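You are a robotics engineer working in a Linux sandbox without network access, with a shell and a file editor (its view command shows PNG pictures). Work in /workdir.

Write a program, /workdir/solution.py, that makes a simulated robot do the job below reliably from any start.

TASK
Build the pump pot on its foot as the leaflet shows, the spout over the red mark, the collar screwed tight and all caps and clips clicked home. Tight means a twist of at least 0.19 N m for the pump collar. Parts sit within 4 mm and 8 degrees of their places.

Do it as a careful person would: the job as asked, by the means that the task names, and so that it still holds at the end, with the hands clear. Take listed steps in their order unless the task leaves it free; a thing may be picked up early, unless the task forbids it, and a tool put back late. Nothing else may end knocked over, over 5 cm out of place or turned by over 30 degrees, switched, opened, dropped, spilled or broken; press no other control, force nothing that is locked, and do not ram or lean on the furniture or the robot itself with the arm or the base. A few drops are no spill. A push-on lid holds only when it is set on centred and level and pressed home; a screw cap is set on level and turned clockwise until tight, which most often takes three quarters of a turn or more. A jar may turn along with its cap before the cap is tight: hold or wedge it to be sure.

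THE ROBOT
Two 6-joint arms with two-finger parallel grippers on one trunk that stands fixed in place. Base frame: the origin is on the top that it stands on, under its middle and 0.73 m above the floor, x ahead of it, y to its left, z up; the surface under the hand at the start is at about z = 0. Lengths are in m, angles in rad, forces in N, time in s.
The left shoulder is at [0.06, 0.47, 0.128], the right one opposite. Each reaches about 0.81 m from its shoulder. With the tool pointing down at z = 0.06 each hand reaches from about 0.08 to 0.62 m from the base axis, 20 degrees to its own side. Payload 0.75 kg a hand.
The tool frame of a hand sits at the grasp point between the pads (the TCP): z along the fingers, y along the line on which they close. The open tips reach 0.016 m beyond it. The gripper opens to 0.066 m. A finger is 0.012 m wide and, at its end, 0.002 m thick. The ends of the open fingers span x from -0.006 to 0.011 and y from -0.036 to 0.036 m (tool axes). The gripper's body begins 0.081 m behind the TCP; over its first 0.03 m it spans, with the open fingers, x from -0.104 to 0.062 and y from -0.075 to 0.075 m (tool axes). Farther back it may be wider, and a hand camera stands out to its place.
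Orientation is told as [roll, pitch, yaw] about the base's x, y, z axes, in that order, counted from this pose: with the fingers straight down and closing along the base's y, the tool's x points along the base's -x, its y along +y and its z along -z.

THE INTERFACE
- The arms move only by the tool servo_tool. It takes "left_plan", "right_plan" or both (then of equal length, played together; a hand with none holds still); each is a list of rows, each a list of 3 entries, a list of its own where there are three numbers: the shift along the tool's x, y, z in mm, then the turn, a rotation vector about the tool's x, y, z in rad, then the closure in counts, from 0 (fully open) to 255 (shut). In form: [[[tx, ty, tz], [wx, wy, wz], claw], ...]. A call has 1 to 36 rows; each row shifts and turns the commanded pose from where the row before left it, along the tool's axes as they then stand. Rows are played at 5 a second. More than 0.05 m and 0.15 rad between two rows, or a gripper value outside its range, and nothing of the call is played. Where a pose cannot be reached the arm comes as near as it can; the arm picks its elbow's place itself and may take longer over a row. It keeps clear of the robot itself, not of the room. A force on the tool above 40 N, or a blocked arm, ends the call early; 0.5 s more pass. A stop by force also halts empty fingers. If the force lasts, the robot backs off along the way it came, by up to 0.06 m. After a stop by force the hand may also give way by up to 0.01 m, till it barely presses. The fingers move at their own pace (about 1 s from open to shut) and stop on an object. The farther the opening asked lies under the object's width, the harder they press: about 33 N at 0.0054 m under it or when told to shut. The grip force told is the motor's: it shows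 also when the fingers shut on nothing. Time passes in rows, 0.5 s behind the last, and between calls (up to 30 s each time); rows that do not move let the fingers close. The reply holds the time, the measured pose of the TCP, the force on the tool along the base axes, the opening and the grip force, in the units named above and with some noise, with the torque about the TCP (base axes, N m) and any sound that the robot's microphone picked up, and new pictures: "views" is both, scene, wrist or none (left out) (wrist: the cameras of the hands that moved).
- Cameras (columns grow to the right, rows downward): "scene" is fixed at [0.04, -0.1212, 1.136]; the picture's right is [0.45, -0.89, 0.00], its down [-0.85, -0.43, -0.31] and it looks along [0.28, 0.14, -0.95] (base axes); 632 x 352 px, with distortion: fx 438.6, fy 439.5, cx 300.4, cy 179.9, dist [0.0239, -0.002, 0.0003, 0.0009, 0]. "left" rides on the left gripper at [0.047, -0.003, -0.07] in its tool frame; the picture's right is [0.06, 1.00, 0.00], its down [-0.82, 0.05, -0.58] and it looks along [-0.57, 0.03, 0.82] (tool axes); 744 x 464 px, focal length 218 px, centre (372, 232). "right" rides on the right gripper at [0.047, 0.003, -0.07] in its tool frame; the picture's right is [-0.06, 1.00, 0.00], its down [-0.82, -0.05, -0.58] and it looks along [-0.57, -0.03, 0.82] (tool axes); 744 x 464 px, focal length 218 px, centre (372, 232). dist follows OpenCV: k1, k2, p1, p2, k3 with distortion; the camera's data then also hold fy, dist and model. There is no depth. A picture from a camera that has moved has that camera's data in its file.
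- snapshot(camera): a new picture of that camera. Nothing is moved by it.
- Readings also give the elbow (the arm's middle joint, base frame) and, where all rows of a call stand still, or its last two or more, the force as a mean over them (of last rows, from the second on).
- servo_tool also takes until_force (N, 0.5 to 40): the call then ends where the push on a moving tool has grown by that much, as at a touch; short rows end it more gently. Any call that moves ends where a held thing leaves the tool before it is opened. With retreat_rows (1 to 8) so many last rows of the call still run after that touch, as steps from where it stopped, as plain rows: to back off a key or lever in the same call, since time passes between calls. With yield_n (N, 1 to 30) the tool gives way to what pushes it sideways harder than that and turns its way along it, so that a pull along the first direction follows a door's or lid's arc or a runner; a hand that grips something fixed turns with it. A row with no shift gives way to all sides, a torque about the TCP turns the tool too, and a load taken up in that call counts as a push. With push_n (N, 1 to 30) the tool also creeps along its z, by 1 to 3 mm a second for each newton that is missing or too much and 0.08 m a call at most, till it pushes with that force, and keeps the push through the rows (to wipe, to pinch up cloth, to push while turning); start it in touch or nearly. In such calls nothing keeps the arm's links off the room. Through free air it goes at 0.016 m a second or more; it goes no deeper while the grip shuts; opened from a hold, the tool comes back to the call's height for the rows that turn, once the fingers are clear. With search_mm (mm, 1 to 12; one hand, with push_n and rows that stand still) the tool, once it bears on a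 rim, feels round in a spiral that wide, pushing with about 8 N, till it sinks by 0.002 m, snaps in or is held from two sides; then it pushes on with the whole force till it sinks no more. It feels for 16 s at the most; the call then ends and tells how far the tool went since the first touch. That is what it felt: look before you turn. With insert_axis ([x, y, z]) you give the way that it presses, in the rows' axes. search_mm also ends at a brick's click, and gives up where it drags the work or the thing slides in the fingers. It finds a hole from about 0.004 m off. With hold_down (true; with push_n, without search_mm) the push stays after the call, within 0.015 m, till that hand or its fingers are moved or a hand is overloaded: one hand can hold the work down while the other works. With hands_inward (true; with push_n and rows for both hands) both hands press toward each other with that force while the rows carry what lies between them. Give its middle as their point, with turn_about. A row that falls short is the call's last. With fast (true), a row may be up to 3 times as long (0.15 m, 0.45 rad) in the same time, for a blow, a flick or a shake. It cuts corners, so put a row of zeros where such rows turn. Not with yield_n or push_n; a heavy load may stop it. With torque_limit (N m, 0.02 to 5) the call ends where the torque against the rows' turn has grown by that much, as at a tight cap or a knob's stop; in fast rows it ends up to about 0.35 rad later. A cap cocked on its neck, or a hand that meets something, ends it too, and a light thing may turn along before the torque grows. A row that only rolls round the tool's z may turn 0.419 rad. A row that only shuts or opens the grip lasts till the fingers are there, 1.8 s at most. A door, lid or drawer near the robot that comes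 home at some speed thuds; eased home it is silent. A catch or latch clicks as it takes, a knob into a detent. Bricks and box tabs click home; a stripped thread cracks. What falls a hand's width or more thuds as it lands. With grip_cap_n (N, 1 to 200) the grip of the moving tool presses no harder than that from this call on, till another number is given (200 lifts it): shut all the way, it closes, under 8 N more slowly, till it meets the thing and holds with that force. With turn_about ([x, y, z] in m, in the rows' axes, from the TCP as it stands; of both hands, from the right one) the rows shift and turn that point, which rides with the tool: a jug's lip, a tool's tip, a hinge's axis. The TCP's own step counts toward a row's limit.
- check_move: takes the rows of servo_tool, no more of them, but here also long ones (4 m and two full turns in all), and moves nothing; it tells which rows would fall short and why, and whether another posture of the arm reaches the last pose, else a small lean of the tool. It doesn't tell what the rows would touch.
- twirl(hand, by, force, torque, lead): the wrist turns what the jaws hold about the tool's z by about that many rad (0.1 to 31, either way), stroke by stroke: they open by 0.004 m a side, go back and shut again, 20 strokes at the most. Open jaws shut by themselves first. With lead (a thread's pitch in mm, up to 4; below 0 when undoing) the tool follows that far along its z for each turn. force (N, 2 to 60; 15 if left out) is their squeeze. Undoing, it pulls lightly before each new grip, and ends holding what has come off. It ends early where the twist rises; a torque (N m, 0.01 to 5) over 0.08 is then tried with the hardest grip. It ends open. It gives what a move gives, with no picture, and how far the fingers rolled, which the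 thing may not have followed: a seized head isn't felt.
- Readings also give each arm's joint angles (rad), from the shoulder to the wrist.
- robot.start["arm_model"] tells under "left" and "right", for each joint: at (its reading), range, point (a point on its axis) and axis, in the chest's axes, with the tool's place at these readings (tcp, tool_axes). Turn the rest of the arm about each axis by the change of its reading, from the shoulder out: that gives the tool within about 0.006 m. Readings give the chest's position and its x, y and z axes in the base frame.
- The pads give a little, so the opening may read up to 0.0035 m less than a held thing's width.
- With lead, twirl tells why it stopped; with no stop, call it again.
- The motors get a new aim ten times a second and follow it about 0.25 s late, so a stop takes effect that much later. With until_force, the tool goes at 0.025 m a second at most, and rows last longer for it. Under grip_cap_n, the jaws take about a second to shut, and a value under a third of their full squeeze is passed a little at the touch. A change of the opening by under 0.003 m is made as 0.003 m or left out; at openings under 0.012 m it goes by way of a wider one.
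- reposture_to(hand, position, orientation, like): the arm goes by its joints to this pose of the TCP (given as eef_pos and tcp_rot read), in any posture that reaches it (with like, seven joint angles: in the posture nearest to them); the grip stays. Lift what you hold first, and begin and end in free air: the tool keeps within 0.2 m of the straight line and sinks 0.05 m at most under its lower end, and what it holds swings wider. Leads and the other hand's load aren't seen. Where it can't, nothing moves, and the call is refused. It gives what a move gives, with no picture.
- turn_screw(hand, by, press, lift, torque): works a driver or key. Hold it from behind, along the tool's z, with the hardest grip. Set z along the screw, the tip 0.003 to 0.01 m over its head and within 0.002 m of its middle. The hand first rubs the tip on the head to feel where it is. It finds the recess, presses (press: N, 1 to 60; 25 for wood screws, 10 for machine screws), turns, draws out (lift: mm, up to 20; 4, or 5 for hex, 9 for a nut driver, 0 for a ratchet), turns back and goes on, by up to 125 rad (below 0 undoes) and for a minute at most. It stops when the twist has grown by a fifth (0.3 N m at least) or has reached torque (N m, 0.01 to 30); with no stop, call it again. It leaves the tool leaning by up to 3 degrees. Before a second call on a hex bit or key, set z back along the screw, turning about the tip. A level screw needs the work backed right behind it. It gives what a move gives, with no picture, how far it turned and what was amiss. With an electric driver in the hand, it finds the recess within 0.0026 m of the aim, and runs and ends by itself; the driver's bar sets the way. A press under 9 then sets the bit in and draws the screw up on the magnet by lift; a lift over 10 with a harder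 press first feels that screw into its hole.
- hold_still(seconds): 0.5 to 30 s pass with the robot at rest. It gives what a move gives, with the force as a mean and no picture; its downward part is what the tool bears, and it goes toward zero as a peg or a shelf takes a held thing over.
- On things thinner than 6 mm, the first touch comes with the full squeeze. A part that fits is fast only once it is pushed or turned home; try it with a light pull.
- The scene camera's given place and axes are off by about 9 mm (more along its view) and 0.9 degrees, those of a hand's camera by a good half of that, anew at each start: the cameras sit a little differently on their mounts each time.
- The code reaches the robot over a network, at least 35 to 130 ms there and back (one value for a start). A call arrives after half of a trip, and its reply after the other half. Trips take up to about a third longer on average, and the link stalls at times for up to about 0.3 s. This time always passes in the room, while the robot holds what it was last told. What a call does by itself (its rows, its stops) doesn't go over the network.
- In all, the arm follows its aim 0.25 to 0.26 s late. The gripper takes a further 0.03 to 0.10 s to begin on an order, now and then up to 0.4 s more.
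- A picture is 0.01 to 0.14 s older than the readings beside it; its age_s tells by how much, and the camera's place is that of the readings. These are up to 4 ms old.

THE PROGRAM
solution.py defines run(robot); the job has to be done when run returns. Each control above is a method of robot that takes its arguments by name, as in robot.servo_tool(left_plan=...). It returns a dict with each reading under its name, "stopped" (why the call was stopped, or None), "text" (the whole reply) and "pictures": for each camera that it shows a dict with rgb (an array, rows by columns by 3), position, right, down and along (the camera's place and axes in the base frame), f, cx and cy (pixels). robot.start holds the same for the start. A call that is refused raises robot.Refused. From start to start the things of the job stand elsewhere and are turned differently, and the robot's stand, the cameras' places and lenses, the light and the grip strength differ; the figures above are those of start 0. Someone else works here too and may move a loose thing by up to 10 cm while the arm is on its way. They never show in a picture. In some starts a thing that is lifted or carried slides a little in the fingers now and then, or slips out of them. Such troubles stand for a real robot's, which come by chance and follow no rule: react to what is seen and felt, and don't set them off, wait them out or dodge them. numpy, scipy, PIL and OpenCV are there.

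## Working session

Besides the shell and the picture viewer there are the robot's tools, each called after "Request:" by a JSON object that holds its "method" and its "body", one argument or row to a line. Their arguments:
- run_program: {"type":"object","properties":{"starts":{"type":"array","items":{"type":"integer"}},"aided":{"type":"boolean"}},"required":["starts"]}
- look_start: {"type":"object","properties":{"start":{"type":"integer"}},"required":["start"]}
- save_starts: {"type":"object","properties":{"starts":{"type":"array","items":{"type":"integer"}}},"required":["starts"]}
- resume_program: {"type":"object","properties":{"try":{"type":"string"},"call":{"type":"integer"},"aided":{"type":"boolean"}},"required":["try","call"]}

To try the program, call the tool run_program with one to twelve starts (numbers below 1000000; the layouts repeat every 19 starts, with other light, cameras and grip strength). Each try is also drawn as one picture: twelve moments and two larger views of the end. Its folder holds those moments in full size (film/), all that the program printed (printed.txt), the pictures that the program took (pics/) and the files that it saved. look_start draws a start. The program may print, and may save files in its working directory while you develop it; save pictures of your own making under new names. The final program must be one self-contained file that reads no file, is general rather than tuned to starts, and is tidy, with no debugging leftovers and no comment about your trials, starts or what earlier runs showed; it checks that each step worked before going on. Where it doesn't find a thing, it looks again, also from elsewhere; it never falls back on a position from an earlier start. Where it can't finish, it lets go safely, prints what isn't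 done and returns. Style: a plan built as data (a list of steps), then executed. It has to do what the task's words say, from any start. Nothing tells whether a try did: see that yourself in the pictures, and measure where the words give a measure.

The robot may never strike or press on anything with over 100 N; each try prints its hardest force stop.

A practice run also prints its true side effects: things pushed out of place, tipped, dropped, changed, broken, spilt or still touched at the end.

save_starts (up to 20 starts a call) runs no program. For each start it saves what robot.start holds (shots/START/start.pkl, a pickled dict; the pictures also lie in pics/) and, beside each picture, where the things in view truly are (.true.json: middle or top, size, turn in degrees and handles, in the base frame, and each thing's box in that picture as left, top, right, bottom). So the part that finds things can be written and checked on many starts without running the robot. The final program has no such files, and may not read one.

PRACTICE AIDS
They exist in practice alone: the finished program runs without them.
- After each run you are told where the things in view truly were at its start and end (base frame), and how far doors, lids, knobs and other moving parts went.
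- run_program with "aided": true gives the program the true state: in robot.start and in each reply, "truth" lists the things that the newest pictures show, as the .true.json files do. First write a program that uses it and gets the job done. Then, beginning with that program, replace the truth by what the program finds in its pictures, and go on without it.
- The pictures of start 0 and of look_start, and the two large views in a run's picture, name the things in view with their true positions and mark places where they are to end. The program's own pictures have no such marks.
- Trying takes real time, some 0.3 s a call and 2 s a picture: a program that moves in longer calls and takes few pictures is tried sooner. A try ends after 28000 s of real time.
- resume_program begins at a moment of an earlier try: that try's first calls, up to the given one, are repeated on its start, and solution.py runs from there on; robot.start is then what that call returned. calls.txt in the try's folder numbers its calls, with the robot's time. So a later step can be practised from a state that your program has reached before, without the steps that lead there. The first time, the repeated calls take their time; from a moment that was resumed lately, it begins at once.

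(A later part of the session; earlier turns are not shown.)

```bash
cd /workdir && cat src/s7_job.py
```

```text
# ---------------------------------------------------------------- the job

@dataclass
class Step:
    action: str
    part: str = ""
    on: str = ""            # the part of the pot that it is centred by
    height: float = 0.0     # of its underside in the finished pot
    entry: float = 0.0      # how far above that it first meets the pot
    lift: float = 0.0       # how far above that it has to be carried, if farther
    let_go: float = 0.0     # how far above that the fingers have to let it go
    press: float = 0.0      # the most force that it is pressed with to click home
    offset: float = 0.0     # of its place, from the axis toward the red mark
    aside: float = 0.0      # how far from the side it is brought in
    hook: float = 0.0       # how far it is hooked over on its far side before its near side follows
    play: tuple = (0.001, 0.001)        # how far it may be off along its x and y and still go in


PLAN = [
    Step("survey"),
    Step("fit", "ball ring", "foot", 0.008, entry=0.008),
    Step("fit", "bottom pan", "foot", 0.016, entry=0.016),
    Step("fit", "pivot cap", "bottom pan", 0.020, entry=0.012, press=25),
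    Step("fit", "liner seat", "bottom pan", 0.020, entry=0.016),
    Step("fit", "glass liner", "bottom pan", 0.038, entry=0.008),
    Step("fit", "steel jacket", "bottom pan", 0.020, entry=0.024, lift=0.152),
    Step("press", "steel jacket", "bottom pan", 0.020, press=18),
    Step("fit", "trim band", "steel jacket", 0.044, entry=0.107, let_go=0.102),
    Step("fit", "neck seal", "glass liner", 0.151, entry=0.025, let_go=0.0195, hook=0.001),
    Step("fit", "shoulder", "steel jacket", 0.141, entry=0.0125, lift=0.036, press=32),
    Step("fit", "riser tube", "shoulder", 0.052, entry=0.119, lift=0.171, let_go=0.054),
    Step("fit", "spout", "shoulder", 0.1635, entry=0.0095, press=25, offset=0.0563, play=(0.001, 0.003)),
    Step("fit", "bellows", "shoulder", 0.186, entry=0.0375, let_go=0.0205),
    Step("fit", "spring", "shoulder", 0.1895, entry=0.025, lift=0.034, let_go=0.012),
    Step("fit", "push plate", "shoulder", 0.216, entry=0.007),
    Step("fit", "collar", "shoulder", 0.218, entry=0.006, lift=0.027),
    Step("screw", "collar", "shoulder", 0.212),
    Step("fit", "press cap", "collar", 0.236, entry=0.008, press=27),
    Step("fit", "handle", "shoulder", 0.1635, entry=0.0135, press=30, aside=0.05, play=(0.0006, 0.0016)),
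    Step("align", "handle"),
]

ATTEMPTS = 5
PECKS = 16              # how often a part feels for its place in one attempt
HOVER = 0.015           # how far over the pot a part is held for a look
THREAD = 0.003 / (2 * np.pi)
DRAG = 2.5              # the force that a hand reads as it goes down through free air
MARK = Shape(blocks=[FOOT.blocks[0] * 1000])


class Guesses:
    """Where a place that is felt for may lie, as offsets from where it is seen, and how likely each is."""

    def __init__(self, play):
        self.offsets, self.play = (np.array(list(np.ndindex(21, 21))) - 10) * 0.0004, np.array(play)
        self.odds = (1 + (norm(self.offsets) / 0.0015) ** 2) ** -3

    def chances(self, offsets):
        return np.exp(-0.5 * norm((offsets[..., None, :] - self.offsets) / self.play) ** 2)

    def best(self):
        return self.offsets[(self.chances(self.offsets) @ self.odds).argmax()]

    def missed(self, offset):
        self.odds *= 1 - 0.7 * self.chances(offset)


class Job:
    def __init__(self, robot):
        self.scene = Scene([Arm(robot, side) for side in ("left", "right")])
        self.eyes = Eyes(self.scene)
        self.failures = 0       # in the step at hand

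    def clicks_owed(self, step):
        """How many clicks are still to be heard for the steps up to this one."""
        return sum(one.press > 0 for one in PLAN[:PLAN.index(step) + 1]) - sum(arm.clicks for arm in self.scene.arms)

    # ---- taking and letting go

    def confirm(self, name, hold, spread, least):
        """Measures a part from the hand that is coming for it; gives the tool's pose at the grasp, and the view."""
        scene, before, view = self.scene, self.scene.at[name], self.eyes.look(hold.arm)
        found = self.eyes.locate(name, [view], spread)
        if found.quality < least / (1 + self.failures) or norm((found.T - before)[:3, 3]) > 0.008:
            scene.doubts.add(name)
            raise Trouble(f"the {name} is not where it was")
        round_part = PARTS[name].spins > 2 and not PARTS[name].keyed
        scene.at[name] = found.T @ turn(Z, -yaw_of(inv(before) @ found.T) * round_part)
        return scene.at[name] @ hold.alike @ hold.grasp, view

    def approach(self, name, hold, spread):
        """Brings the open fingers round a part, by two close looks at it; gives the tool's pose there."""
        arm, scene = hold.arm, self.scene
        arm.jaws(opening_for(hold.width, hold.room))
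        scene.go(arm, arm.reach(scene.at[name] @ hold.alike @ hold.grasp @ shift(z=-BACK_OFF)))
        T, view = self.confirm(name, hold, spread, SURE)
        self.eyes.review(view, name)
        if any(norm((scene.at[other] - T)[:2, 3]) < 0.25 for other in scene.doubts) and not self.failures:
            raise Trouble(f"something near the {name} has been moved")
        arm.glide(T @ shift(z=-0.022))
        arm.settle(T @ shift(z=-0.022), within=0.0015)
        T, _ = self.confirm(name, hold, spread / 2, 0.7 * SURE)
        arm.glide(T @ shift(z=-0.004), 0.25)
        arm.nudge(T @ shift(z=-0.002))
        arm.settle(T, within=0.0008)
        if norm((arm.tool() - T)[:3, 3]) > 0.005:
            scene.doubts.add(name)
            raise Trouble(f"the fingers do not get round the {name}")
        return T

    def holds_well(self, view):
        """Measures the held part; tells whether it shows in the hand and has not slid far in the fingers."""
        pinch = apply(self.scene.held[view.arm][1], PAD)
        seen = self.eyes.measure_hold(view) > 0.38 - 0.06 * self.failures
        return seen and norm(apply(self.scene.held[view.arm][1], PAD) - pinch) < 0.009 + 0.002 * self.failures

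    def take(self, name, hold):
        arm, scene = hold.arm, self.scene
        scene.park(scene.other(arm))
        T = self.approach(name, hold, ON_TABLE)
        scene.held[arm] = name, inv(scene.at.pop(name) @ hold.alike) @ arm.tool()
        arm.jaws(0, PARTS[name].squeeze)
        arm.glide(shift(z=PARTS[name].rise) @ T, 0.2)
        arm.glide(scene.way_out(arm), 0.25)
        if not self.holds_well(self.eyes.look(arm)):
            arm.glide(shift(z=max(PARTS[name].rise, 0.024)) @ T, 0.25)
            self.lower(arm, T, PAD, 4, 0.0, 0.004)
            self.let_go(arm)
            scene.doubts.add(name)
            raise Trouble(f"the {name} does not sit right in the hand")

    def let_go(self, arm):
        """Eases off, opens the fingers and draws them back as far as the arm reaches."""
        arm.relax()
        gripped, opening = arm.width, opening_for(arm.width, 0.008)
        arm.jaws(opening)
        if arm.width < opening - 0.003:         # the fingers are not to stay wedged in anything
            arm.jaws((gripped + arm.width) / 2)
        if arm in self.scene.held:
            name, grasp = self.scene.held.pop(arm)
            self.scene.at[name] = arm.tool() @ inv(grasp)
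        for back in (BACK_OFF, 0.04, 0.025, 0.012):
            with suppress(NoWay):
                return arm.glide(arm.tool() @ shift(z=-back), 0.3)

    def lower(self, arm, T, point, force, until=-0.01, free=1.0):
        """Brings the tool straight down toward T, till a click, a push of that force, or the height until.

        Heights are those of a point in the tool's frame, over where it lies at T; above the height free it is in
        free air. It gives the height that is left.
        """
        def height():
            return (apply(arm.tool(), point) - apply(T, point))[2]

        push, clicks, wanted = 0.0, arm.clicks, height()
        for _ in range(100):
            before = height()
            if before < until + 0.0007 or push > force + 12 or arm.clicks != clicks:
                break
            stride = 0.0015 if abs(before - free) < 0.004 else 0.003
            wanted = max(min(wanted, before) - stride, before - 0.003, until)
            arm.nudge(shift(z=wanted) @ T, 0.35 * (wanted > free),
                      arm.give(apply(arm.tool(), point), [0, 0, 0, 0, 0, -push]))
            felt = arm.force[2] - DRAG
            if felt > force + (0 if before - height() < 0.0008 else 4):
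                break
            push += (height() - wanted) * (1000 if min(felt, force - 7) > 3 else 400 * (wanted <= free))
        return height()

    def lower_part(self, arm, goal, *limits):
        grasp = self.scene.held[arm][1]
        return self.lower(arm, goal @ grasp, inv(grasp)[:3, 3], *limits)

    def put_down(self, arm, spots=()):
        """Sets the held part on the table: at one of the given spots if it can, else at a free one."""
        scene = self.scene
        name, grasp = scene.held[arm]
        hanging = turn(Y, np.pi) @ inv(grasp)       # the last resort: as it hangs under the hand
        hanging[2, 3] += max(-apply(hanging, PARTS[name].shape.points)[:, 2].min(), 0.02)
        for spot in [*spots, *(spot for rest in (*PARTS[name].rests, hanging) for spot in scene.free_spots(name, rest, 25))]:
            with suppress(NoWay):
                spot = scene.turned_to_suit(arm, spot, UP * RISE)
                scene.go(arm, arm.reach(shift(z=RISE) @ spot @ grasp))
                break
        else:
            raise Trouble(f"there is no place to put the {name} down")
        self.eyes.measure_hold(self.eyes.look(arm))
        arm.glide(shift(z=0.008) @ spot @ scene.held[arm][1], 0.25)
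        self.lower_part(arm, spot, 3, -0.006, 0.004)
        self.let_go(arm)
        scene.at[name] = shift(*(scene.at[name] - spot)[:2, 3]) @ spot
        found = self.eyes.locate(name, [self.eyes.look(arm)], ON_TABLE)
        if found.quality > SURE:
            scene.at[name] = found.T
        else:
            scene.doubts.add(name)

    # ---- building

    def place_of(self, step):
        at = self.scene.at
        yaw = yaw_of(at["shoulder" if step.on == "shoulder" else "foot"])
        return shift(*at[step.on][:2, 3], step.height) @ turn(Z, yaw) @ shift(y=-step.offset)

    def sight(self, arm, step, goal):
        """Measures the held part and the pot in one picture; gives the goal as it lies in that picture."""
        view, scene = self.eyes.look(arm), self.scene
        if not self.holds_well(view):
            self.put_down(arm)
            raise Trouble(f"the {step.part} has shifted in the hand")
        before, found = self.place_of(step), self.eyes.locate(step.on, [view], ON_POT)
        if found.quality > 0.5 * SURE and found.count > 30:
            scene.move_pot(shift(*(found.T - scene.at[step.on])[:2, 3]))
            scene.at[step.on] = scene.at[step.on] @ turn(Z, yaw_of(inv(scene.at[step.on]) @ found.T) * PARTS[step.on].keyed)
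        elif found.count > 100 * (1 + self.failures):
            scene.doubts.add("foot")
            raise Trouble("the pot is not where it was")
        return self.place_of(step) @ inv(before) @ goal

    def peck(self, arm, step, goal):
        """Feels for the held part's place at the goal, and presses it home there; tells whether it is in."""
        held, entry, owed = self.scene.held, step.entry - step.let_go, self.clicks_owed(step)
        pad = apply(goal @ held[arm][1], PAD)
        outward = unit((pad - goal[:3, 3]) * [1, 1, 0]) * step.hook
        goal = shift(*pad - outward) @ twist(np.r_[np.cross(outward, UP) * 80, 0, 0, 0]) @ shift(*-pad) @ goal
        arm.glide(shift(z=entry + 0.008) @ goal @ held[arm][1], 0.25)
        if step.aside:
            with suppress(NoWay):
                self.eyes.measure_swing(arm, step.on)
        arm.settle(shift(z=entry + 0.005) @ goal @ held[arm][1], inv(held[arm][1])[:3, 3], 0.6 * min(step.play), 4)
        if step.hook:
            self.lower_part(arm, goal, 4, 0.002, entry)
            goal = shift(*2.2 * outward) @ goal
            arm.nudge(shift(z=0.0015) @ goal @ held[arm][1], 0)
        left = self.lower_part(arm, goal, 4, 0.0 if step.let_go else -0.01, entry)
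        if left > max(entry - 0.004, 0.003):
            return False
        if step.press:
            for _ in range(3):      # a press on the pot's axis also brings home what lies under the part
                if self.clicks_owed(step) >= (owed if step.offset else min(owed, 1)):
                    self.lower_part(arm, goal, step.press)
            return self.clicks_owed(step) < owed
        if left > 0.004 and not step.let_go:
            self.lower_part(arm, goal, 11, 0.001)
        return True

    def insert(self, arm, step, goal, way):
        """Carries the held part over the pot, feels it into its place, and lets it go."""
        scene, entry, top = self.scene, step.entry - step.let_go, way[2]

        def tool(height, x=0.0, y=0.0):
            return shift(x, y, height) @ goal @ scene.held[arm][1]

        if norm((arm.tool() - tool(0))[:2, 3]) > 0.02:
            scene.go(arm, arm.reach(tool(top, *way[:2])))
            goal = self.sight(arm, step, goal)
            for height in [top] * (step.aside > 0 or step.lift > step.entry):
                arm.glide(tool(height), 0.3)
                arm.settle(tool(height), inv(scene.held[arm][1])[:3, 3], 0.001, 3)
        guesses, doubtful = Guesses(step.play), step.aside or step.lift or self.failures
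        for count in range(PECKS):
            if doubtful:
                arm.glide(tool(entry + HOVER), 0.3)
                goal = scene.turned_to_suit(arm, self.sight(arm, step, goal), way * UP)
            if self.peck(arm, step, goal @ shift(*guesses.best())):
                if step.press:
                    del scene.held[arm]
                    scene.add_to_pot(step.part, self.place_of(step))
                scene.park(scene.other(arm))
                return self.let_go(arm)
            stop = (inv(goal) @ arm.tool() @ inv(scene.held[arm][1]))[:3, 3]
            guesses.missed(stop[:2])
            doubtful = count % 3 == 0 or abs(stop[2] - entry) > 0.004
        scene.park(scene.other(arm))
        arm.glide(tool(top), 0.3)
        scene.doubts.add("foot")
        raise Trouble(f"the {step.part} does not go into its place")

    def bring_fingers(self, arm, on, end, tip, over):
        """Brings the shut fingers to that far over a pose by the pot; gives the pose as the hand's camera finds it."""
        scene = self.scene
        arm.jaws(0.001)
        scene.go(arm, arm.reach(shift(z=over) @ end @ shift(z=-0.03)))
        found = self.eyes.locate(on, [self.eyes.look(arm)], ON_POT)
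        if found.quality > SURE:
            end = shift(*(found.T - scene.at[on])[:2, 3]) @ end
        arm.glide(shift(z=over) @ end, 0.25)
        arm.settle(shift(z=over) @ end, tip)
        return end

    def withdraw_fingers(self, arm):
        arm.glide(shift(z=0.005) @ arm.tool() @ shift(z=-BACK_OFF), 0.3)
        arm.jaws(0.04)

    def ease_down(self, step):
        """Presses on the high side of a ring that has caught on its way down; gives the arm that did it."""
        scene, profile = self.scene, PARTS[step.part].shape.profile
        T, choices = scene.at[step.part], []
        side, lean, heading, roll = RANDOM.uniform((-0.6, 0, -1, -np.pi), (0.6, 1.1, 1, np.pi), (500, 4)).T
        sides = turn(Z, np.arctan2(-T[1, 2], -T[0, 2]) + side)
        tools = sides @ turn(Z, heading) @ turn(Y, np.pi + lean) @ turn(Z, roll)
        inward = (tools[:, :3, 0] * sides[:, :3, 0]).sum(1) < 0
        corners = np.where(inward[:, None], (0.0083, 0, 0.016), (-0.0021, 0, 0.016))
        spots = scene.at[step.on][:3, 3] + sides[:, :3, 0] * (profile[:, 0].min() + 0.0012)
        spots[:, 2] = max(T[2, 3] - 0.012, step.height + 0.001) + profile[:, 1].max()
        tools[:, :3, 3] = spots - (tools[:, :3, :3] @ corners[..., None])[..., 0]
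        start = T[2, 3] + profile[:, 0].max() * tilt_of(T) + profile[:, 1].max() + 0.01 - spots[0, 2]
        for arm in scene.arms:
            costs = scene.rate(arm, tools, 0.002, UP * start, scene.things([step.part]), 0.001) + 2 * side ** 2 + lean ** 2
            choices += [(costs[k], arm, tools[k], corners[k]) for k, in best_of(costs, 1)]
        if not choices:
            raise Trouble(f"no finger gets at the {step.part}")
        _, arm, end, corner = min(choices, key=lambda choice: choice[0])
        scene.park(scene.other(arm))
        self.lower(arm, self.bring_fingers(arm, step.on, end, corner, start), corner, 7, 0.0, start - 0.008)
        self.withdraw_fingers(arm)
        return arm

    def check_home(self, step, arm):
        """Sees to it that a part sits in its place, with pictures from other sides where one leaves a doubt."""
        scene, name, goal = self.scene, step.part, self.place_of(step)
        views = [self.eyes.look(arm)]
        self.eyes.review(views[0], name)
        for _ in range(12):
            found = self.eyes.measure_seat(name, goal, step.entry, views)
            seen = found.quality > (SURE if len(views) == 1 else 0.7 * SURE) and len(views) > (found.match < 0.6)
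            if seen and abs(found.T - goal)[:3, 3].max() < 0.0035 and tilt_of(found.T) < 0.12:
                return scene.add_to_pot(name, shift(*found.T[:2, 3], step.height) @ turn(Z, yaw_of(found.T)))
            high_side = found.T[2, 3] + PARTS[name].shape.high[0] * np.sin(tilt_of(found.T))
            if len(views) < 3:
                scene.at[name] = found.T if seen else goal
                views.append(self.eyes.look_at(PARTS[name].shape, scene.at[name], views, [name]))
            elif seen and step.let_go and high_side < step.height + step.entry - 0.005:
                views = [self.eyes.look(self.ease_down(step))]
            else:
                break
        if not seen:
            scene.doubts.add(name)
        raise Trouble(f"the {name} does not sit in its place")

    # ---- the steps

    def survey(self, _):
        self.eyes.survey(self.eyes.look_round(self.scene.arms))

    def fit(self, step):
        scene, name, stages = self.scene, step.part, []
        if PARTS[name].grooved and name in scene.at:
            self.eyes.tell_ends(name)
        for _ in range(7):
            if name in scene.pot:
                return
            goal, stop = shift(z=step.let_go) @ self.place_of(step), None
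            ways = {arm: goal[:3, 1] * step.aside * np.sign(apply(inv(goal), arm.shoulder)[1])
                    + UP * (max(step.lift, step.entry) - step.let_go + HOVER) for arm in scene.arms}
            if not scene.held:
                wanted = scene.lying_on(name) or name
                if wanted == name:
                    hold, stop = scene.next_move(name, stages, goal, ways)
                else:
                    hold, stop = scene.next_move(wanted, [])
                self.take(wanted, hold)
            (arm, (wanted, _)), = scene.held.items()
            if wanted == name and stop is None:
                with suppress(NoRoom):
                    self.insert(arm, step, scene.turned_to_suit(arm, goal, ways[arm]), ways[arm])
                    return None if step.press else self.check_home(step, arm)
            self.put_down(arm, [] if stop is None else [stop])
        raise Trouble(f"no hand can bring the {name} to its place")

    def press(self, step):
        """Lays the shut fingers of both hands across the jacket's rim, on opposite sides, and presses till it clicks."""
        scene, tip, owed = self.scene, np.array([0.003, 0, 0.016]), self.clicks_owed(step)
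        if owed < 1 or self.failures > 1:       # failing that, the shoulder presses it home
            return
        lean, heading = RANDOM.uniform((0.95, -0.7), (1.2, 0.7), (30, 2)).T
        leaning = turn(Z, heading) @ turn(Y, np.pi + lean) @ turn(Z, np.arange(30) * np.pi) @ shift(*-tip)
        sides = scene.at[step.part] @ turn(Z, np.arange(24) * np.pi / 12)[:, None]
        tools = sides @ shift(0.043, 0, PARTS[step.part].shape.high[2] + 0.005) @ leaning
        costs = [scene.rate(arm, tools, 0.002, UP * 0.02, scene.things([step.part])) + heading ** 2 - 2 * lean
                 for arm in scene.arms]
        pairs = best_of(costs[0].min(1) + np.roll(costs[1].min(1), 12), 1)
        if not pairs:
            raise Trouble(f"the hands have no room to press the {step.part} home")
        for arm in scene.arms:
            scene.park(arm)
        ends = {arm: self.bring_fingers(arm, step.part, tools[side, cost[side].argmin()], tip, 0.012)
                for arm, cost, side in zip(scene.arms, costs, (pairs[0][0], pairs[0][0] - 12))}
        for force, arm in zip(step.press * np.array([0.25, 0.5, 0.75, 0.9, 1, 1]), scene.arms * 3):
            if self.clicks_owed(step) == owed:
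                self.lower(arm, ends[arm], tip, force, -0.008, 0.004)
        for arm in scene.arms:
            arm.relax()
        for arm in scene.arms:
            self.withdraw_fingers(arm)
        if self.clicks_owed(step) >= owed:
            raise Trouble(f"the {step.part} does not click home")

    def screw(self, step):
        """One hand holds the tower of the pot; the other turns the collar stroke by stroke till it is tight."""
        scene = self.scene
        holding, turning = scene.screwing_holds()
        helper, arm = holding.arm, turning.arm
        scene.park(arm)
        self.approach("shoulder", holding, ON_POT)
        helper.jaws(0)
        self.approach("collar", turning, ON_POT)
        collar, turned, twists, tight = scene.at["collar"], 0.0, [], False

        def tool_at(angle):
            sunk = np.clip(THREAD * turned, 0, max(collar[2, 3] - step.height, 0))
            return shift(z=-sunk) @ collar @ turn(Z, -angle) @ turning.grasp

        while not tight and turned < 10 * np.pi:
            arm.jaws(0)
            angle, rise = 0.0, np.zeros(1)
            while angle < STROKE * np.pi / 12 and not tight:
                stride = 0.14 if rise[-1] < 0.14 else 0.035
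                angle, turned = angle + stride, turned + stride
                arm.nudge(tool_at(angle), 0, arm.give(collar[:3, 3], [0, 0, 0, 0, 0, -3 - 2 * self.failures]))
                twists.append(-arm.torque @ arm.tool()[:3, 2])
                rise = np.array(twists) - min(np.percentile(twists, 30), 0.15)
                tight = len(rise) > 1 and rise[-2:].min() > 0.42 or len(rise) > 16 and rise[-16:].min() > 0.24
            arm.relax()
            arm.jaws(FULL_OPEN)
            if not tight:
                arm.travel([arm.reach(tool_at(back)) for back in np.linspace(angle, 0, 7)[1:]])
                arm.settle(tool_at(0), within=0.0012, tries=3)
        log('screwed', turned, np.round(twists, 2).tolist())  # DEV
        self.let_go(arm)
        self.let_go(helper)
        if not tight:
            raise Trouble("the collar does not get tight")
        self.check_home(step, arm)

    def align(self, step):
        """Turns the pot on its foot, by the handle, till the spout is over the red mark."""
        scene, eyes = self.scene, self.eyes
        for _ in range(4):
            views = []
            for shape, name in ((MARK, "foot"), (SHOULDER, "shoulder"), (MARK, "foot")):
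                views.append(eyes.look_at(shape, scene.at[name], views, [name]))
            for name in ("foot", "shoulder", step.part):
                found = eyes.locate(name, views, ON_POT * [1, 1, 3, 1, 1, 1])
                if found.quality < 0.5 * SURE:
                    scene.doubts.add("foot")
                    raise Trouble(f"the {name} is not to be seen")
                scene.at[name] = found.T
            error = yaw_of(inv(scene.at["shoulder"]) @ scene.at["foot"])
            log('align error', np.degrees(error))  # DEV
            if abs(error) < 0.03:
                return
            scene.at[step.part] = scene.at["shoulder"] @ shift(z=(scene.at[step.part] - scene.at["shoulder"])[2, 3])
            hold = min((scene.best_hold(step.part, arm, scene.rate_grasps(arm, step.part, scene.at[step.part], UP * 0, ROOMY))
                        for arm in scene.arms), key=lambda hold: hold.cost)
            scene.park(scene.other(hold.arm))
            self.approach(step.part, hold, ON_POT)
            hold.arm.jaws(0)
            axis = shift(*scene.at["shoulder"][:2, 3])
            swing = axis @ turn(Z, np.clip(error, -0.5, 0.5)) @ inv(axis)
            T = swing @ hold.arm.tool()
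            hold.arm.glide(T, 0.2)
            hold.arm.settle(T, tries=3)
            self.let_go(hold.arm)
            for name in ("shoulder", "spout", step.part):
                scene.at[name] = swing @ scene.at[name]
        raise Trouble("the spout does not stay over the red mark")

    # ---- when something goes wrong

    def recover(self):
        """Takes the hands out of whatever they were in the midst of."""
        scene = self.scene
        for arm in scene.arms:
            if arm in scene.held and arm.width < EMPTY:
                name, grasp = scene.held.pop(arm)
                scene.at[name] = shift(*(arm.tool() @ inv(grasp))[:2, 3])
                scene.doubts.add(name)
            with suppress(Trouble):
                if scene.clearance(arm, arm.q[None], scene.load(arm)) > 0.01:
                    continue
                if arm in scene.held:
                    arm.glide(shift(z=0.03) @ arm.tool(), 0.25)
                else:
                    self.let_go(arm)

    def carry_out(self, step):
        """Does a step, with new attempts after a trouble; tells whether it is done."""
        self.scene.slack = 0.0
        for self.failures in range(ATTEMPTS):
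            try:
                for name in sorted(self.scene.doubts):
                    if not self.eyes.find_again(name) and name in self.scene.pot + [step.part]:
                        raise Trouble(f"the {name} is nowhere to be seen")
                    self.scene.doubts.discard(name)
                getattr(self, step.action)(step)
                return True
            except Trouble as trouble:
                print(f"{step.action} {step.part}: {trouble}")
                self.recover()
        return False

    def finish(self):
        """Puts down what a hand still holds, and takes the hands away."""
        for arm in self.scene.arms:
            with suppress(Trouble):
                if arm in self.scene.held:
                    self.put_down(arm)
                self.scene.park(arm)


def run(robot):
    job = Job(robot)
    left = list(PLAN)
    while left and job.carry_out(left[0]):
        left.pop(0)
    job.finish()
    if left:
        print("Not done: " + ", ".join(f"{step.action} {step.part}".strip() for step in left))
    elif job.clicks_owed(PLAN[-1]) > 0:
        print("Not done: the pot is put together, but one of its clips may not be home.")
    else:
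        print("The pump pot is built.")
```

```bash
cd /workdir && cat src/s6_survey.py
```

```text
# ---------------------------------------------------------------- finding things, and calibrating by them

CELL = 0.004
GRID = np.dstack(np.meshgrid(np.arange(-0.06, 0.8, CELL), np.arange(-0.74, 0.74, CELL), indexing="ij"))
TABLE = (GRID[..., 0] > 0) & (GRID[..., 0] < 0.64) & (abs(GRID[..., 1]) < 0.7)
COLOURS = {     # ranges of hue, saturation and brightness, all against the table's colour
    "yellow": ((-88, -74), (0.22, 1.8), (-1.2, 0.9)),
    "gold": ((-84, -64), (0.25, 1.8), (-1.6, 0.9)),
    "orange": ((-27, -11), (0.55, 1.5), (-1.7, 0.5)),
    "red": ((-11, 7), (0.4, 1.5), (-1.7, 0.5)),
    "blue": ((145, 168), (0.33, 1.1), (-1.3, 0.7)),
    "tan": ((-60, -40), (0.17, 0.4), (-0.8, 0.8)),
    "wood": ((-68, -48), (0.28, 0.9), (-1.2, 0.6)),
    "cream": ((-70, 25), (0.035, 0.19), (-0.8, 0.9)),
    "white": ((-999, 999), (-0.1, 0.1), (0.2, 1.3)),
    "grey": ((-999, 999), (-0.12, 0.12), (-1.2, 1.3)),
    "bright": ((-999, 999), (-0.15, 0.15), (0.08, 1.5)),
    "black": ((-999, 999), (-0.14, 0.14), (-2.4, -0.35)),
    "metal": ((-999, 999), (-0.17, 0.17), (-1.2, 1.3)),
}
ON_TABLE = np.array([0.01, 0.01, 0.08, 0.004, 0.004, 0.0004])       # how far a thing may be off: turns and shifts
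ASLANT = np.array([0.06, 0.06, 0.06, 0.003, 0.003, 0.004])
ON_POT = np.array([0.015, 0.015, 0.04, 0.0015, 0.0015, 0.001])
PERCHED = np.array([0.1, 0.1, 0.05, 0.002, 0.002, 0.005])
IN_HAND = np.array([0.03, 0.04, 0.02, 0.001, 0.0006, 0.001])
SLID = np.array([0.06, 0.25, 0.05, 0.003, 0.0008, 0.004])
SWINGS = [*turn(Y, np.linspace(-0.6, 0.6, 7)), *turn(X, np.linspace(-0.6, 0.6, 6))]      # of a part in the fingers
SWUNG = np.array([0.003, 0.04, 0.003, 0.0012, 0.0003, 0.0012])
ARM_ERRORS = np.r_[np.full(6, 0.03), np.full(2, 0.006), np.full(3, 0.004), np.full(3, 0.01), np.full(3, 0.005)]


def shades_of(view):
    """Hue, saturation and brightness of each pixel, against those of the table nearby."""
    if view.shades is None:
        logs = np.log((view.rgb + np.float32(10)) / (view.arm.table + 10).astype(np.float32))
        warm, cool, bright = logs[..., 0] - logs[..., 1], logs[..., 2] - logs[..., 1], logs.mean(-1)
        plain = view.free * (np.hypot(warm, cool) < 0.045) * (abs(bright) < 0.55)
        light, weight = (cv2.blur(cv2.blur(a.astype(np.float32), (75, 75)), (75, 75)) for a in (bright * plain, plain))
        view.shades = np.dstack([np.degrees(np.arctan2(cool, warm)), np.hypot(warm, cool),
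                                 bright - light / (weight + 0.03)]).astype(np.float16)
    return view.shades


def likeness(shades, colour):
    """How well each pixel has that colour, from 0 to 1."""
    low, high = np.array(COLOURS[colour], np.float32).T
    squares = ((2 * shades.astype(np.float32) - low - high) / (high - low)) ** 2
    return 1 / (1 + np.square(np.square(squares)) @ np.ones(3, np.float32))


def table_colour(views):
    spots = np.c_[RANDOM.uniform((0.1, -0.35), (0.5, 0.35), (2000, 2)), np.zeros(2000)]
    pixels = [view.project(spots) for view in views]
    return np.median(np.vstack([view.sample(view.rgb, uv)[view.sees(uv)] for view, uv in zip(views, pixels)]), 0)


def evidence(view, colour):
    """A picture that is bright where a thing of that colour may be. Metal shows by its edges and glints."""
    image = likeness(shades_of(view), colour)
    if colour == "metal":
        grey = cv2.GaussianBlur(np.log(view.rgb[..., 1] + np.float32(20)), (0, 0), 0.8)
        slope = np.hypot(*np.gradient(grey))
        image = cv2.GaussianBlur(image * np.clip(slope / 0.06 - 0.15, 0, 1), (0, 0), 1.2)
    return image


def probes(shape, rest, colour):
    """Points on top of a shape that lies in that pose, and points just beside it."""
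    above = apply(inv(rest), UP / 2)
    on = shape.edges(above, shape.radius / 10)[0] if colour == "metal" else shape.wire(shape.radius / 10)
    on = RANDOM.permutation(on[~shape.hides(above, on + 0.002 * unit(above))])
    off = RANDOM.uniform(shape.low - 0.015, shape.high + 0.015, (5000, 3))
    off = apply(rest, off[abs(shape.distance(off) - 0.012) < 0.004])
    off = off[(off[:, 2] > 0) & ~shape.hides(above * 10, apply(inv(rest), off * [1, 1, 0]))]
    return apply(rest, on[:80]), off[:80]


def score_maps(views, colour, patterns):
    """For each pattern of probes, at each cell of the grid: how much more evidence there is on them than off."""
    images = [np.dstack([evidence(view, colour) * view.free, view.free]).astype(np.float32) for view in views]
    layers = {}

    def layer(k):
        total = np.zeros(GRID.shape, np.float32)
        plane = np.array([[0, CELL, GRID[0, 0, 0]], [CELL, 0, GRID[0, 0, 1]], [0, 0, k * CELL], [0, 0, 1]])
        for view, image in zip(views, images):
            lens = np.array([[view.f, 0, view.centre[0]], [0, view.f, view.centre[1]], [0, 0, 1]])
            H = lens @ inv(view.T)[:3] @ plane
            depth = H[2, 0] * np.arange(GRID.shape[1]) + H[2, 1] * np.arange(len(GRID))[:, None] + H[2, 2]
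            weight = (depth > 0.03) / (1 + (depth / 0.4) ** 2)
            total += cv2.warpPerspective(image, H, GRID.shape[1::-1], flags=cv2.WARP_INVERSE_MAP) * weight[..., None]
        return total[..., 0] / (total[..., 1] + 0.15)

    def mean_at(points):
        total = 0
        for i, j, k in np.rint(points / CELL).astype(int):
            layers[k] = layers[k] if k in layers else layer(k)
            total = total + np.roll(layers[k], (-i, -j), (0, 1))
        return total / len(points)

    return np.array([mean_at(on) - mean_at(off) for on, off in patterns])


def best_views(views, shape, T, count=4):
    """The pictures that show most of a shape at T."""
    points = apply(T, shape.points)
    worth = [view.sees(view.project(points)).mean() ** 2 / (0.1 + norm(view.T[:3, 3] - points.mean(0))) for view in views]
    return [views[k] for k in np.argsort(worth)[::-1][:count] if worth[k] > 0.1]


def match(shape, colour, T, views, spread, frame=None, others=()):
    """Fits a shape, and tells also how much of what shows of it has the colour."""
    found, shares = fit(shape, T, views, spread, frame, others), [np.zeros(15)]
    for view in views:
        _, uv, normals, _ = view.outline(shape, found.T, others)
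        if len(uv):
            inside = uv[:, None] + normals[:, None] * np.array([[-2.5], [-1], [0.5]])
            shares.append(likeness(view.pick(shades_of(view), inside), colour).max(1))
    found.colour = np.concatenate(shares).mean()
    return found


def search(part, rests, views, region, riders):
    """The best fit of a part that lies in one of these poses on a cell of the region, under its riders."""
    spins = [turn(Z, np.arange(24 if tilt_of(rest) > 0.1 or part.spins < 3 else 1) * np.pi / 12) for rest in rests]
    poses, scores = [spun @ rest for rest, turns in zip(rests, spins) for spun in turns], 0
    for colour in (part.colour,) + part.cues:
        patterns = [probes(part.shape, rest, colour) for rest in rests]
        scores += region * score_maps(views, colour, [(apply(spun, on), apply(spun, off))
                                                      for (on, off), turns in zip(patterns, spins) for spun in turns])
    best, worth, top, play = Fit(shift()), 0, scores.max(), 0.003 + 0.08 * part.shape.radius
    for attempt in range(30):
        if not scores.max() > 0.45 * top > 0 or attempt > 5 and best.quality > 0.45:
            break
        k, i, j = np.unravel_index(scores.argmax(), scores.shape)
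        T = shift(*GRID[i, j]) @ poses[k]
        found = match(part.shape, part.colour, T, best_views(views, part.shape, T), [0.01, 0.01, 0.13, play, play, 0.0005],
                      others=[(shape, T @ at) for shape, at in riders])
        if found.quality * scores.max() ** 0.5 > worth:
            best, worth = found, found.quality * scores.max() ** 0.5
        alike = [norm(untwist(inv(poses[k]) @ other)[:3]) < 0.3 for other in poses]
        scores[np.array(alike)[:, None, None] & (norm(GRID - GRID[i, j]) < 2.5 * play)] = 0
    return best


def right_way_round(part, T, views, others=()):
    """The pose of a part that looks much the same when it is turned, or lies at a slant on something else."""
    views, middle = best_views(views, part.shape, T, 6), shift(*part.shape.middle)
    if part.key:
        key, body = Shape(blocks=[block * 1000 for block in part.shape.blocks]), Shape(part.shape.profile * 1000)
        fits = [match(key, part.key, T @ spun, views, [1e-4, 1e-4, 0.1, 3e-4, 3e-4, 3e-4], T, [(body, T), *others])
                for spun in turn(Z, np.arange(24) * np.pi / 12)]
    elif part.keyed:
        halves = [np.eye(4)] + [middle @ turn(axis, np.pi) @ inv(middle) for axis in (X, Y, Z)]
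        fits = [match(part.shape, part.colour, T @ half, views, ON_TABLE, others=others) for half in halves]
    else:
        fits = [match(part.shape, part.colour, T, views, spread, others=others) for spread in (ON_TABLE, ASLANT)]
        fits[1].match *= 0.88
    return max(fits, key=QUALITY).T


def groove_offset(view, T):
    """How far the grooves of a jacket at T lie above its middle, by a picture from the side; a list of one, or none."""
    eye, length = apply(inv(T), view.T[:3, 3]), PARTS["steel jacket"].shape.high[2]
    angles = np.arctan2(eye[1], eye[0]) + np.linspace(-0.7, 0.7, 60)[:, None]
    zs = np.arange(-0.006, length + 0.006, 0.00025)
    uv = view.project(apply(T, np.dstack(np.broadcast_arrays(0.054 * np.cos(angles), 0.054 * np.sin(angles), zs))))
    lines = np.log(view.sample(view.rgb, uv)[view.sees(uv).all(1)] + np.float32(30))
    if len(lines) < 15 or abs(eye[2] - length / 2) > 0.7 * norm(eye[:2]):
        return []
    change = norm(np.gradient(lines, axis=1)).mean(0)

    def peak(values, near, floor):
        values = values * (abs(zs - near) < 0.0045)
        return np.average(zs, weights=np.maximum(values - floor * values.max(), 1e-12))

    grooves = peak(np.convolve(change, np.ones(57), "same"), length / 2, 0.93)
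    return [grooves - (peak(change, 0, 0.6) + peak(change, length, 0.6)) / 2]


def finger_sightings(arm, views):
    """Places an arm's camera by the fingers that it sees; gives where points of them show."""
    in_tool = [copy(view) for view in views]
    for view in in_tool:
        view.T, view.own, view.free = arm.lens(), [], np.ones_like(view.free)
    view = in_tool[0]
    T = fit(fingertips(view.width), np.eye(4), in_tool, [0.015] * 3 + [0.005] * 3, arm.lens()).T
    arm.errors[11:] = untwist(inv(arm.mount) @ inv(T) @ arm.lens())
    points = np.array([(x, side * (view.width / 2 + y), z)
                       for side in (-1, 1) for x, y, z in ((0.003, 0, 0.016), (0, 0.012, -0.03))])
    return [(view, None, point, view.project(apply(T, point))) for point in points]


def rough_sightings(name, views):
    """Where a thing of a rare colour shows in each picture, while the pictures do not yet agree."""
    part = PARTS[name]
    pattern = [probes(part.shape, shift(), part.colour)]
    maps = np.array([score_maps([view], part.colour, pattern)[0] for view in views]) * TABLE
    votes = sum(cv2.dilate(cv2.blur(scores, (3, 3)), np.ones((15, 15), np.uint8)) for scores in maps)
    spot = GRID.reshape(-1, 2)[cv2.blur(votes, (15, 15)).argmax()]
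    maps = (maps * (norm(GRID - spot) < 0.05)).reshape(len(views), -1)
    return [(view, name, np.r_[spot, part.shape.middle[2]],
             view.project(np.r_[GRID.reshape(-1, 2)[scores.argmax()], part.shape.middle[2]]))
            for view, scores in zip(views, maps) if scores.max() > 0.6 * maps.max()]


def calibrate(arms, sightings, blur):
    """Finds the errors of the arms, and the places of things, that explain where the things show in the pictures.

    A sighting is (view, name, point, pixel); the point of a fingertip, which has no name, is in the tool's frame.
    """
    names = sorted({name for _, name, _, _ in sightings if name})
    groups = []
    for arm in arms:
        own = [(view.q, names.index(name) if name else -1, point, (pixel - view.centre) / view.f)
               for view, name, point, pixel in sightings if view.arm is arm]
        groups.append([np.array(column) for column in zip(*own)])

    def misses(x):
        moves = np.pad(x[34:].reshape(-1, 2), ((0, 1), (0, 1)))
        found = []
        for arm, errors, (qs, which, points, rays) in zip(arms, x[:34].reshape(2, 17), groups):
            cameras = np.where((which < 0)[:, None, None], np.eye(4), arm.tool(qs, errors)) @ arm.lens(errors)
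            local = ((points + moves[which] - cameras[:, :3, 3])[:, None] @ cameras[:, :3, :3])[:, 0]
            miss = (local[:, :2] / local[:, 2:] - rays) / (blur / np.maximum(local[:, 2:], 0.15))
            found.append((miss / (1 + (miss ** 2).sum(1, keepdims=True) / 4) ** 0.4).ravel())
        return np.concatenate(found + [x[:34] / np.tile(ARM_ERRORS, 2)])

    x = least_squares(misses, np.r_[arms[0].errors, arms[1].errors, np.zeros(2 * len(names))], x_scale=0.01,
                      max_nfev=30).x
    arms[0].errors, arms[1].errors = x[:34].reshape(2, 17)
    moves = dict(zip(names, x[34:].reshape(-1, 2)))
    return {name: point[:2] + moves[name] for _, name, point, _ in sightings if name}


SURVEY = np.array([[0.4, 0.2, 1.2, 0.5, 1.6, 1.5], [0.1, 0.0, 1.5, 0.6, 1.6, 1.4], [0.0, -0.7, 2.1, 0.4, 1.4, 2.2],
                   [1.1, 0.1, 1.5, -0.6, 1.5, 1.6], [1.2, 0.4, 1.0, 0.4, 1.8, 1.2], [1.5, 0.6, 0.8, -0.7, 1.7, -1.1],
                   [0.7, -0.1, 1.5, -0.4, 1.9, -1.7], [0.5, -0.6, 2.2, -0.6, 1.6, -1.6],
                   [0.1, -0.2, 1.7, -0.3, 1.6, -1.5]])      # postures from which an arm sees its side of the table
LANDMARKS = ("neck seal", "liner seat", "trim band", "press cap", "ball ring")
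ROUND = LANDMARKS + ("pivot cap", "foot", "push plate", "bottom pan", "shoulder", "bellows", "collar")
THINGS = ROUND + ("handle holder", "glass liner", "steel jacket", "riser stand", "riser tube", "spout", "spring")
AREA = Shape([(0, 0), (110, 0), (110, 100), (0, 100)])      # where a thing is looked for that has been moved
SURE = 0.33     # the least quality of a fit that counts as having found a thing


class Eyes:
    """Takes the pictures, and keeps the scene up to date by them."""

    def __init__(self, scene):
        self.scene = scene

    def look(self, arm):
        picture = arm.play([arm.aim], views="wrist")["pictures"][arm.side]
        other = self.scene.other(arm)
        balls = [np.column_stack(one.balls(one.q, hand_balls(one.width))) for one in (arm, other)]
        return View(picture, arm, np.vstack([balls[0][:4], balls[1]]) + [0, 0, 0, 0.003])

    def look_round(self, arms, stray=0.0):
        views = []
        for arm in arms:
            self.scene.park(self.scene.other(arm))
            for q in SURVEY + RANDOM.uniform(-stray, stray, SURVEY.shape):
                if self.scene.clearance(arm, q[None], self.scene.load(arm)) > 0.01:
                    self.scene.go(arm, q)
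                    views.append(self.look(arm))
            self.scene.park(arm)
            views.append(self.look(arm))
        return views

    def look_at(self, shape, T, taken=(), but=(), slants=(0, 1.1), square_to=UP * 0):
        """A close picture of a shape at T, from another side than those taken already.

        The slants are the least and the most angle from straight above; it may be asked to look square to an axis.
        """
        scene, target, choices = self.scene, apply(T, shape.middle), []
        things = [(other, inv(at) @ T) for other, at in scene.things(but) + scene.room[1:]
                  if norm(apply(at, other.middle) - target) < other.radius + 0.12]
        heading, slant, roll = RANDOM.uniform((0, slants[0], 0), (2 * np.pi, slants[1], 2 * np.pi), (3000, 3)).T
        tools = shift(*target) @ turn(Z, heading) @ turn(Y, np.pi - slant) @ turn(Z, roll)
        tools = np.array([tool @ shift(0.03, 0, -shape.radius - RANDOM.uniform(0.06, 0.2)) for tool in tools])
        for arm in [arm for arm in scene.arms if arm not in scene.held]:
            qs = arm.joints(tools[abs(unit((tools @ arm.lens())[:, :3, 3] - target) @ square_to) < 0.3][:600])
            qs = qs[(qs[:, 4] > 0.4) & (qs[:, 2] > 0.6)]
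            for q in qs[scene.clearance(arm, qs, scene.load(arm)) > 0.029][:40] if len(qs) else []:
                eye = (arm.tool(q) @ arm.lens())[:3, 3]
                local = apply(inv(T), eye)
                points = shape.edges(local, shape.radius / 4)[0]
                hidden = np.any([other.hides(apply(into, local), apply(into, points + unit(local - points) * 0.002))
                                 for other, into in things] + [np.zeros(len(points))], 0)
                fresh = min([norm(unit(eye - target) - unit(view.T[:3, 3] - target)) for view in taken] + [0.9])
                choices.append(((1 - hidden.mean()) * (0.2 + fresh) / norm(eye - target) - 0.15 * norm(q - arm.q), arm, q))
        for _, arm, q in sorted(choices, key=lambda choice: -choice[0])[:3]:
            with suppress(NoWay):
                scene.go(arm, q)
                return self.look(arm)
        raise NoWay("no camera gets a view of that place")

    def locate(self, name, views, spread, colour=None):
        """Measures a thing where it is thought to be."""
        scene, part = self.scene, PARTS[name]
        held = [(PARTS[other].shape, arm.tool() @ inv(grasp)) for arm, (other, grasp) in scene.held.items()]
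        return match(part.shape, colour or part.colour, scene.at[name], views, spread,
                     others=scene.things([name, *scene.doubts]) + held)

    def tell_ends(self, name):
        """Finds out which end of the jacket is its top: the one that its grooves lie nearer to."""
        scene, shape, views, offsets = self.scene, PARTS[name].shape, [], []
        while len(views) < 6 and (len(offsets) < 2 or abs(np.sum(offsets)) < 0.0014):
            views.append(self.look_at(shape, scene.at[name], views, [name], (0, 1.5), scene.at[name][:3, 2]))
            found = self.locate(name, views[-1:], ON_TABLE)
            if found.quality < 0.7 * SURE and not offsets:
                scene.doubts.add(name)
                raise Trouble(f"the {name} is not where it was")
            offsets += np.clip(groove_offset(views[-1].without(views[-1].own), found.T), -0.0012, 0.0012).tolist()
        log('grooves', np.array(offsets) * 1e3)  # DEV
        if np.sum(offsets) < 0:
            scene.at[name] = scene.at[name] @ end_for_end(shape.high[2] * 1000)[0]

    def measure_hold(self, view):
        """Measures how the part sits in the hand, which it may have slid in; gives how well the edges match."""
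        name, grasp = self.scene.held[view.arm]
        pad = view.tool @ shift(*PAD)

        def tried(spread, sunk=0.0, swing=np.eye(4)):
            T = pad @ swing @ inv(pad) @ shift(z=-sunk) @ view.tool @ inv(grasp)
            return match(PARTS[name].shape, PARTS[name].colour, T, [view], spread, pad, self.scene.things())

        found = tried(IN_HAND)
        for sinkings, swings, better in (([0], [np.eye(4)], 1.15), ([0], SWINGS, 1.3), ((0.007, 0.014), SWINGS, 1.3)):
            if found.quality * better < 0.57 or len(swings) == 1:
                best = max((tried(SLID, sunk, swing) for sunk in sinkings for swing in swings), key=QUALITY)
                found = best if best.quality > better * found.quality else found
        if found.match > 0.25:
            self.scene.held[view.arm] = name, inv(found.T) @ view.tool
        return found.match

    def measure_swing(self, arm, on):
        """Has the other hand measure the held part against the pot, from the side that its own camera does not show."""
        scene, watcher = self.scene, self.scene.other(arm)
        name, grasp = scene.held[arm]
        part, T = PARTS[name], arm.tool() @ inv(grasp)
        views = [self.look(watcher)] if abs(watcher.q - watcher.home)[:3].max() > 0.1 else []
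        for attempt in range(2):
            if attempt or not views:
                views.append(self.look_at(PARTS[on].shape, scene.at[on], views, [on], (0.8, 1.5), T[:3, 0]))
            view, pot = views[-1], self.locate(on, views[-1:], ON_POT)
            view.T = shift(*(scene.at[on] - pot.T)[:3, 3]) @ view.T
            found = match(part.shape, part.colour, T, [view], SWUNG, arm.tool() @ shift(*PAD), scene.things())
            if min(pot.quality, found.quality) > SURE and found.count > 60:
                scene.held[arm] = name, inv(found.T) @ arm.tool()
                return

    def measure_seat(self, name, goal, highest, views):
        """Measures a part that has been let go: at its goal, or caught anywhere up to that far above it."""
        part = PARTS[name]

        def tried(T, spread=PERCHED):
            self.scene.at[name] = T
            found = self.locate(name, views, spread, "grey" if part.colour == "white" else None)    # in the shade
            found.match *= found.count / (found.count + 15) * (1 if spread is ON_POT else 0.83)
            return found

        fits = [tried(goal, ON_POT), tried(goal)]
        if fits[0].quality < 0.6:
            lean = turn(X, min(0.013 / part.shape.high[0], 0.45))
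            fits += [tried(shift(z=height) @ goal) for height in np.arange(0.008, highest + 0.006, 0.008)]
            fits += [tried(shift(z=highest - 0.01) @ goal @ spun @ lean) for spun in turn(Z, np.arange(8) * np.pi / 4)]
        found = max(fits, key=QUALITY)
        self.scene.at[name] = found.T
        return found

    def review(self, view, but):
        """Doubts the things on the table that ought to show well in a picture and do not."""
        scene = self.scene
        for name in set(THINGS) - {but, *scene.pot} - scene.doubts & set(scene.at):
            shape, T = PARTS[name].shape, scene.at[name]
            if norm(T[:3, 3] - view.T[:3, 3]) < 0.5 and view.sees(view.project(apply(T, shape.points))).mean() > 0.5:
                found = self.locate(name, [view], ON_TABLE)
                if found.count > 50 and found.quality < 0.85 * SURE:
                    scene.doubts.add(name)

    def find(self, name, views, region, rests=None, along=()):
        """Searches a region for a thing and those that go along with it, in the pictures less what else is known."""
        scene, part = self.scene, PARTS[name]
        others = scene.things([name, *along, *scene.doubts])
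        known = [thing for thing in scene.fixtures() if thing[0] not in (ROOM, UNSEEN)] + others
        riders = [(PARTS[one].shape, inv(scene.at[name]) @ scene.at[one]) for one in along if one != name]
        cells = np.c_[GRID[region], np.full(region.sum(), 0.01)]
        region = region.copy()
        region[region] = np.min([shape.distance(apply(inv(T), cells))
                                 for shape, T in scene.fixtures() if shape is not UNSEEN], 0) > 0.01
        found = search(part, rests or part.rests, [view.without(known + view.own) for view in views], region, riders)
        if found.quality > SURE and (part.keyed or tilt_of(found.T) > 0.1):
            found.T = right_way_round(part, found.T, views, others)
        return found

    def calibrate_by(self, sightings, blurs, views):
        for blur in blurs:
            places = calibrate(self.scene.arms, sightings, blur)
        for view in views:
            view.orient()
        for name, place in places.items():
            self.scene.at[name] = pose(turn(Z, yaw_of(self.scene.at.get(name, shift())))[:3, :3], np.r_[place, 0])

    def sightings(self, names, views, play):
        """Where each of these upright things shows in each picture."""
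        found = []
        for name in names:
            shape, T = PARTS[name].shape, self.scene.at[name]
            for view in best_views(views, shape, T, 12):
                seen = self.locate(name, [view], [1e-3] * 3 + [play] * 3)
                if seen.match > 0.4 and seen.colour > 0.4 and norm(view.T[:3, 3] - T[:3, 3]) < 0.55:
                    found.append((view, name, apply(T, np.r_[0, 0, shape.middle[2]]),
                                  view.project(apply(seen.T, np.r_[0, 0, shape.middle[2]]))))
        return found

    def survey(self, views):
        """Calibrates the arms by the pictures and finds the things in them."""
        scene, fingers = self.scene, []
        for arm in scene.arms:
            own = [view for view in views if view.arm is arm]
            fingers += finger_sightings(arm, own[:6])
            for view in own:
                view.orient()
            arm.table = table_colour(own)
        bare = [view.without(view.own) for view in views]
        self.calibrate_by(fingers + sum((rough_sightings(name, bare) for name in LANDMARKS), []), (0.01, 0.003), views)
        for play in (0.006, 0.002):
            self.calibrate_by(fingers + self.sightings(LANDMARKS, views, play), (play / 2, play / 4), views)
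        shelf = self.find("shelf", views, TABLE & (GRID[..., 0] > 0.45) & (abs(GRID[..., 1]) < 0.3))
        if shelf.quality < 0.15:
            raise Trouble("the shelf with the leaflet is not to be seen")
        scene.at["shelf"], scene.room = shelf.T, [(ROOM, shelf.T), (LEAFLET, shelf.T)]
        for name in THINGS:
            found = self.find(name, views, TABLE)
            self.note(name, found.T)
            if found.quality < SURE:
                scene.doubts.add(name)
            if name == ROUND[-1]:
                sightings = self.sightings([one for one in ROUND if one not in scene.doubts], views, 0.002)
                self.calibrate_by(fingers + sightings, (0.001, 0.0005), views)

    def note(self, name, T):
        self.scene.at[name] = T
        self.scene.doubts.discard(name)
        if name == "handle holder" and "handle" not in self.scene.pot:
            self.note("handle", T @ shift(z=0.007))

    def find_again(self, name):
        """Looks for a thing round where it was, then over the whole table; tells whether it is found."""
        scene, views = self.scene, []
        if name not in scene.doubts:
            return True
        for arm in scene.held:
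            scene.park(arm)
        if name in scene.pot:       # the pot is known by its widest part
            marker = [one for one in ("foot", "bottom pan", "trim band") if one in scene.pot][-1]
            along, rests = scene.pot, [shift(z=scene.at[marker][2, 3])]
        elif name == "handle" and norm((scene.at[name] - scene.at["handle holder"])[:3, 3]) < 0.015:
            marker, along, rests = "handle holder", [name], None
        else:
            marker, along, rests = name, [], PARTS[name].rests + PARTS[name].fallen
        last = scene.at[marker]
        for reach in (0.14, np.inf):
            if reach < 1:
                for _ in range(3):
                    views.append(self.look_at(AREA, shift(*last[:2, 3]), views, along, (0, 0.6)))
            else:
                views += self.look_round([arm for arm in scene.arms if arm not in scene.held], 0.15)
            found = self.locate(marker, views[:3], ON_TABLE)
            if found.quality < 1.4 * SURE:
                found = self.find(marker, views, TABLE & (norm(GRID - last[:2, 3]) < reach), rests, along)
            if found.quality > SURE:
                break
        else:
            return False
        scene.doubts.discard(name)
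        if name in scene.pot:
            scene.move_pot(shift(*(found.T - last)[:2, 3]))
            for one in {"foot", "shoulder"} & set(scene.pot) if norm((found.T - last)[:2, 3]) > 0.005 else ():
                scene.at[one] = right_way_round(PARTS[one], scene.at[one], views, scene.things([one]))
        else:
            self.note(marker, found.T)
        return True
```

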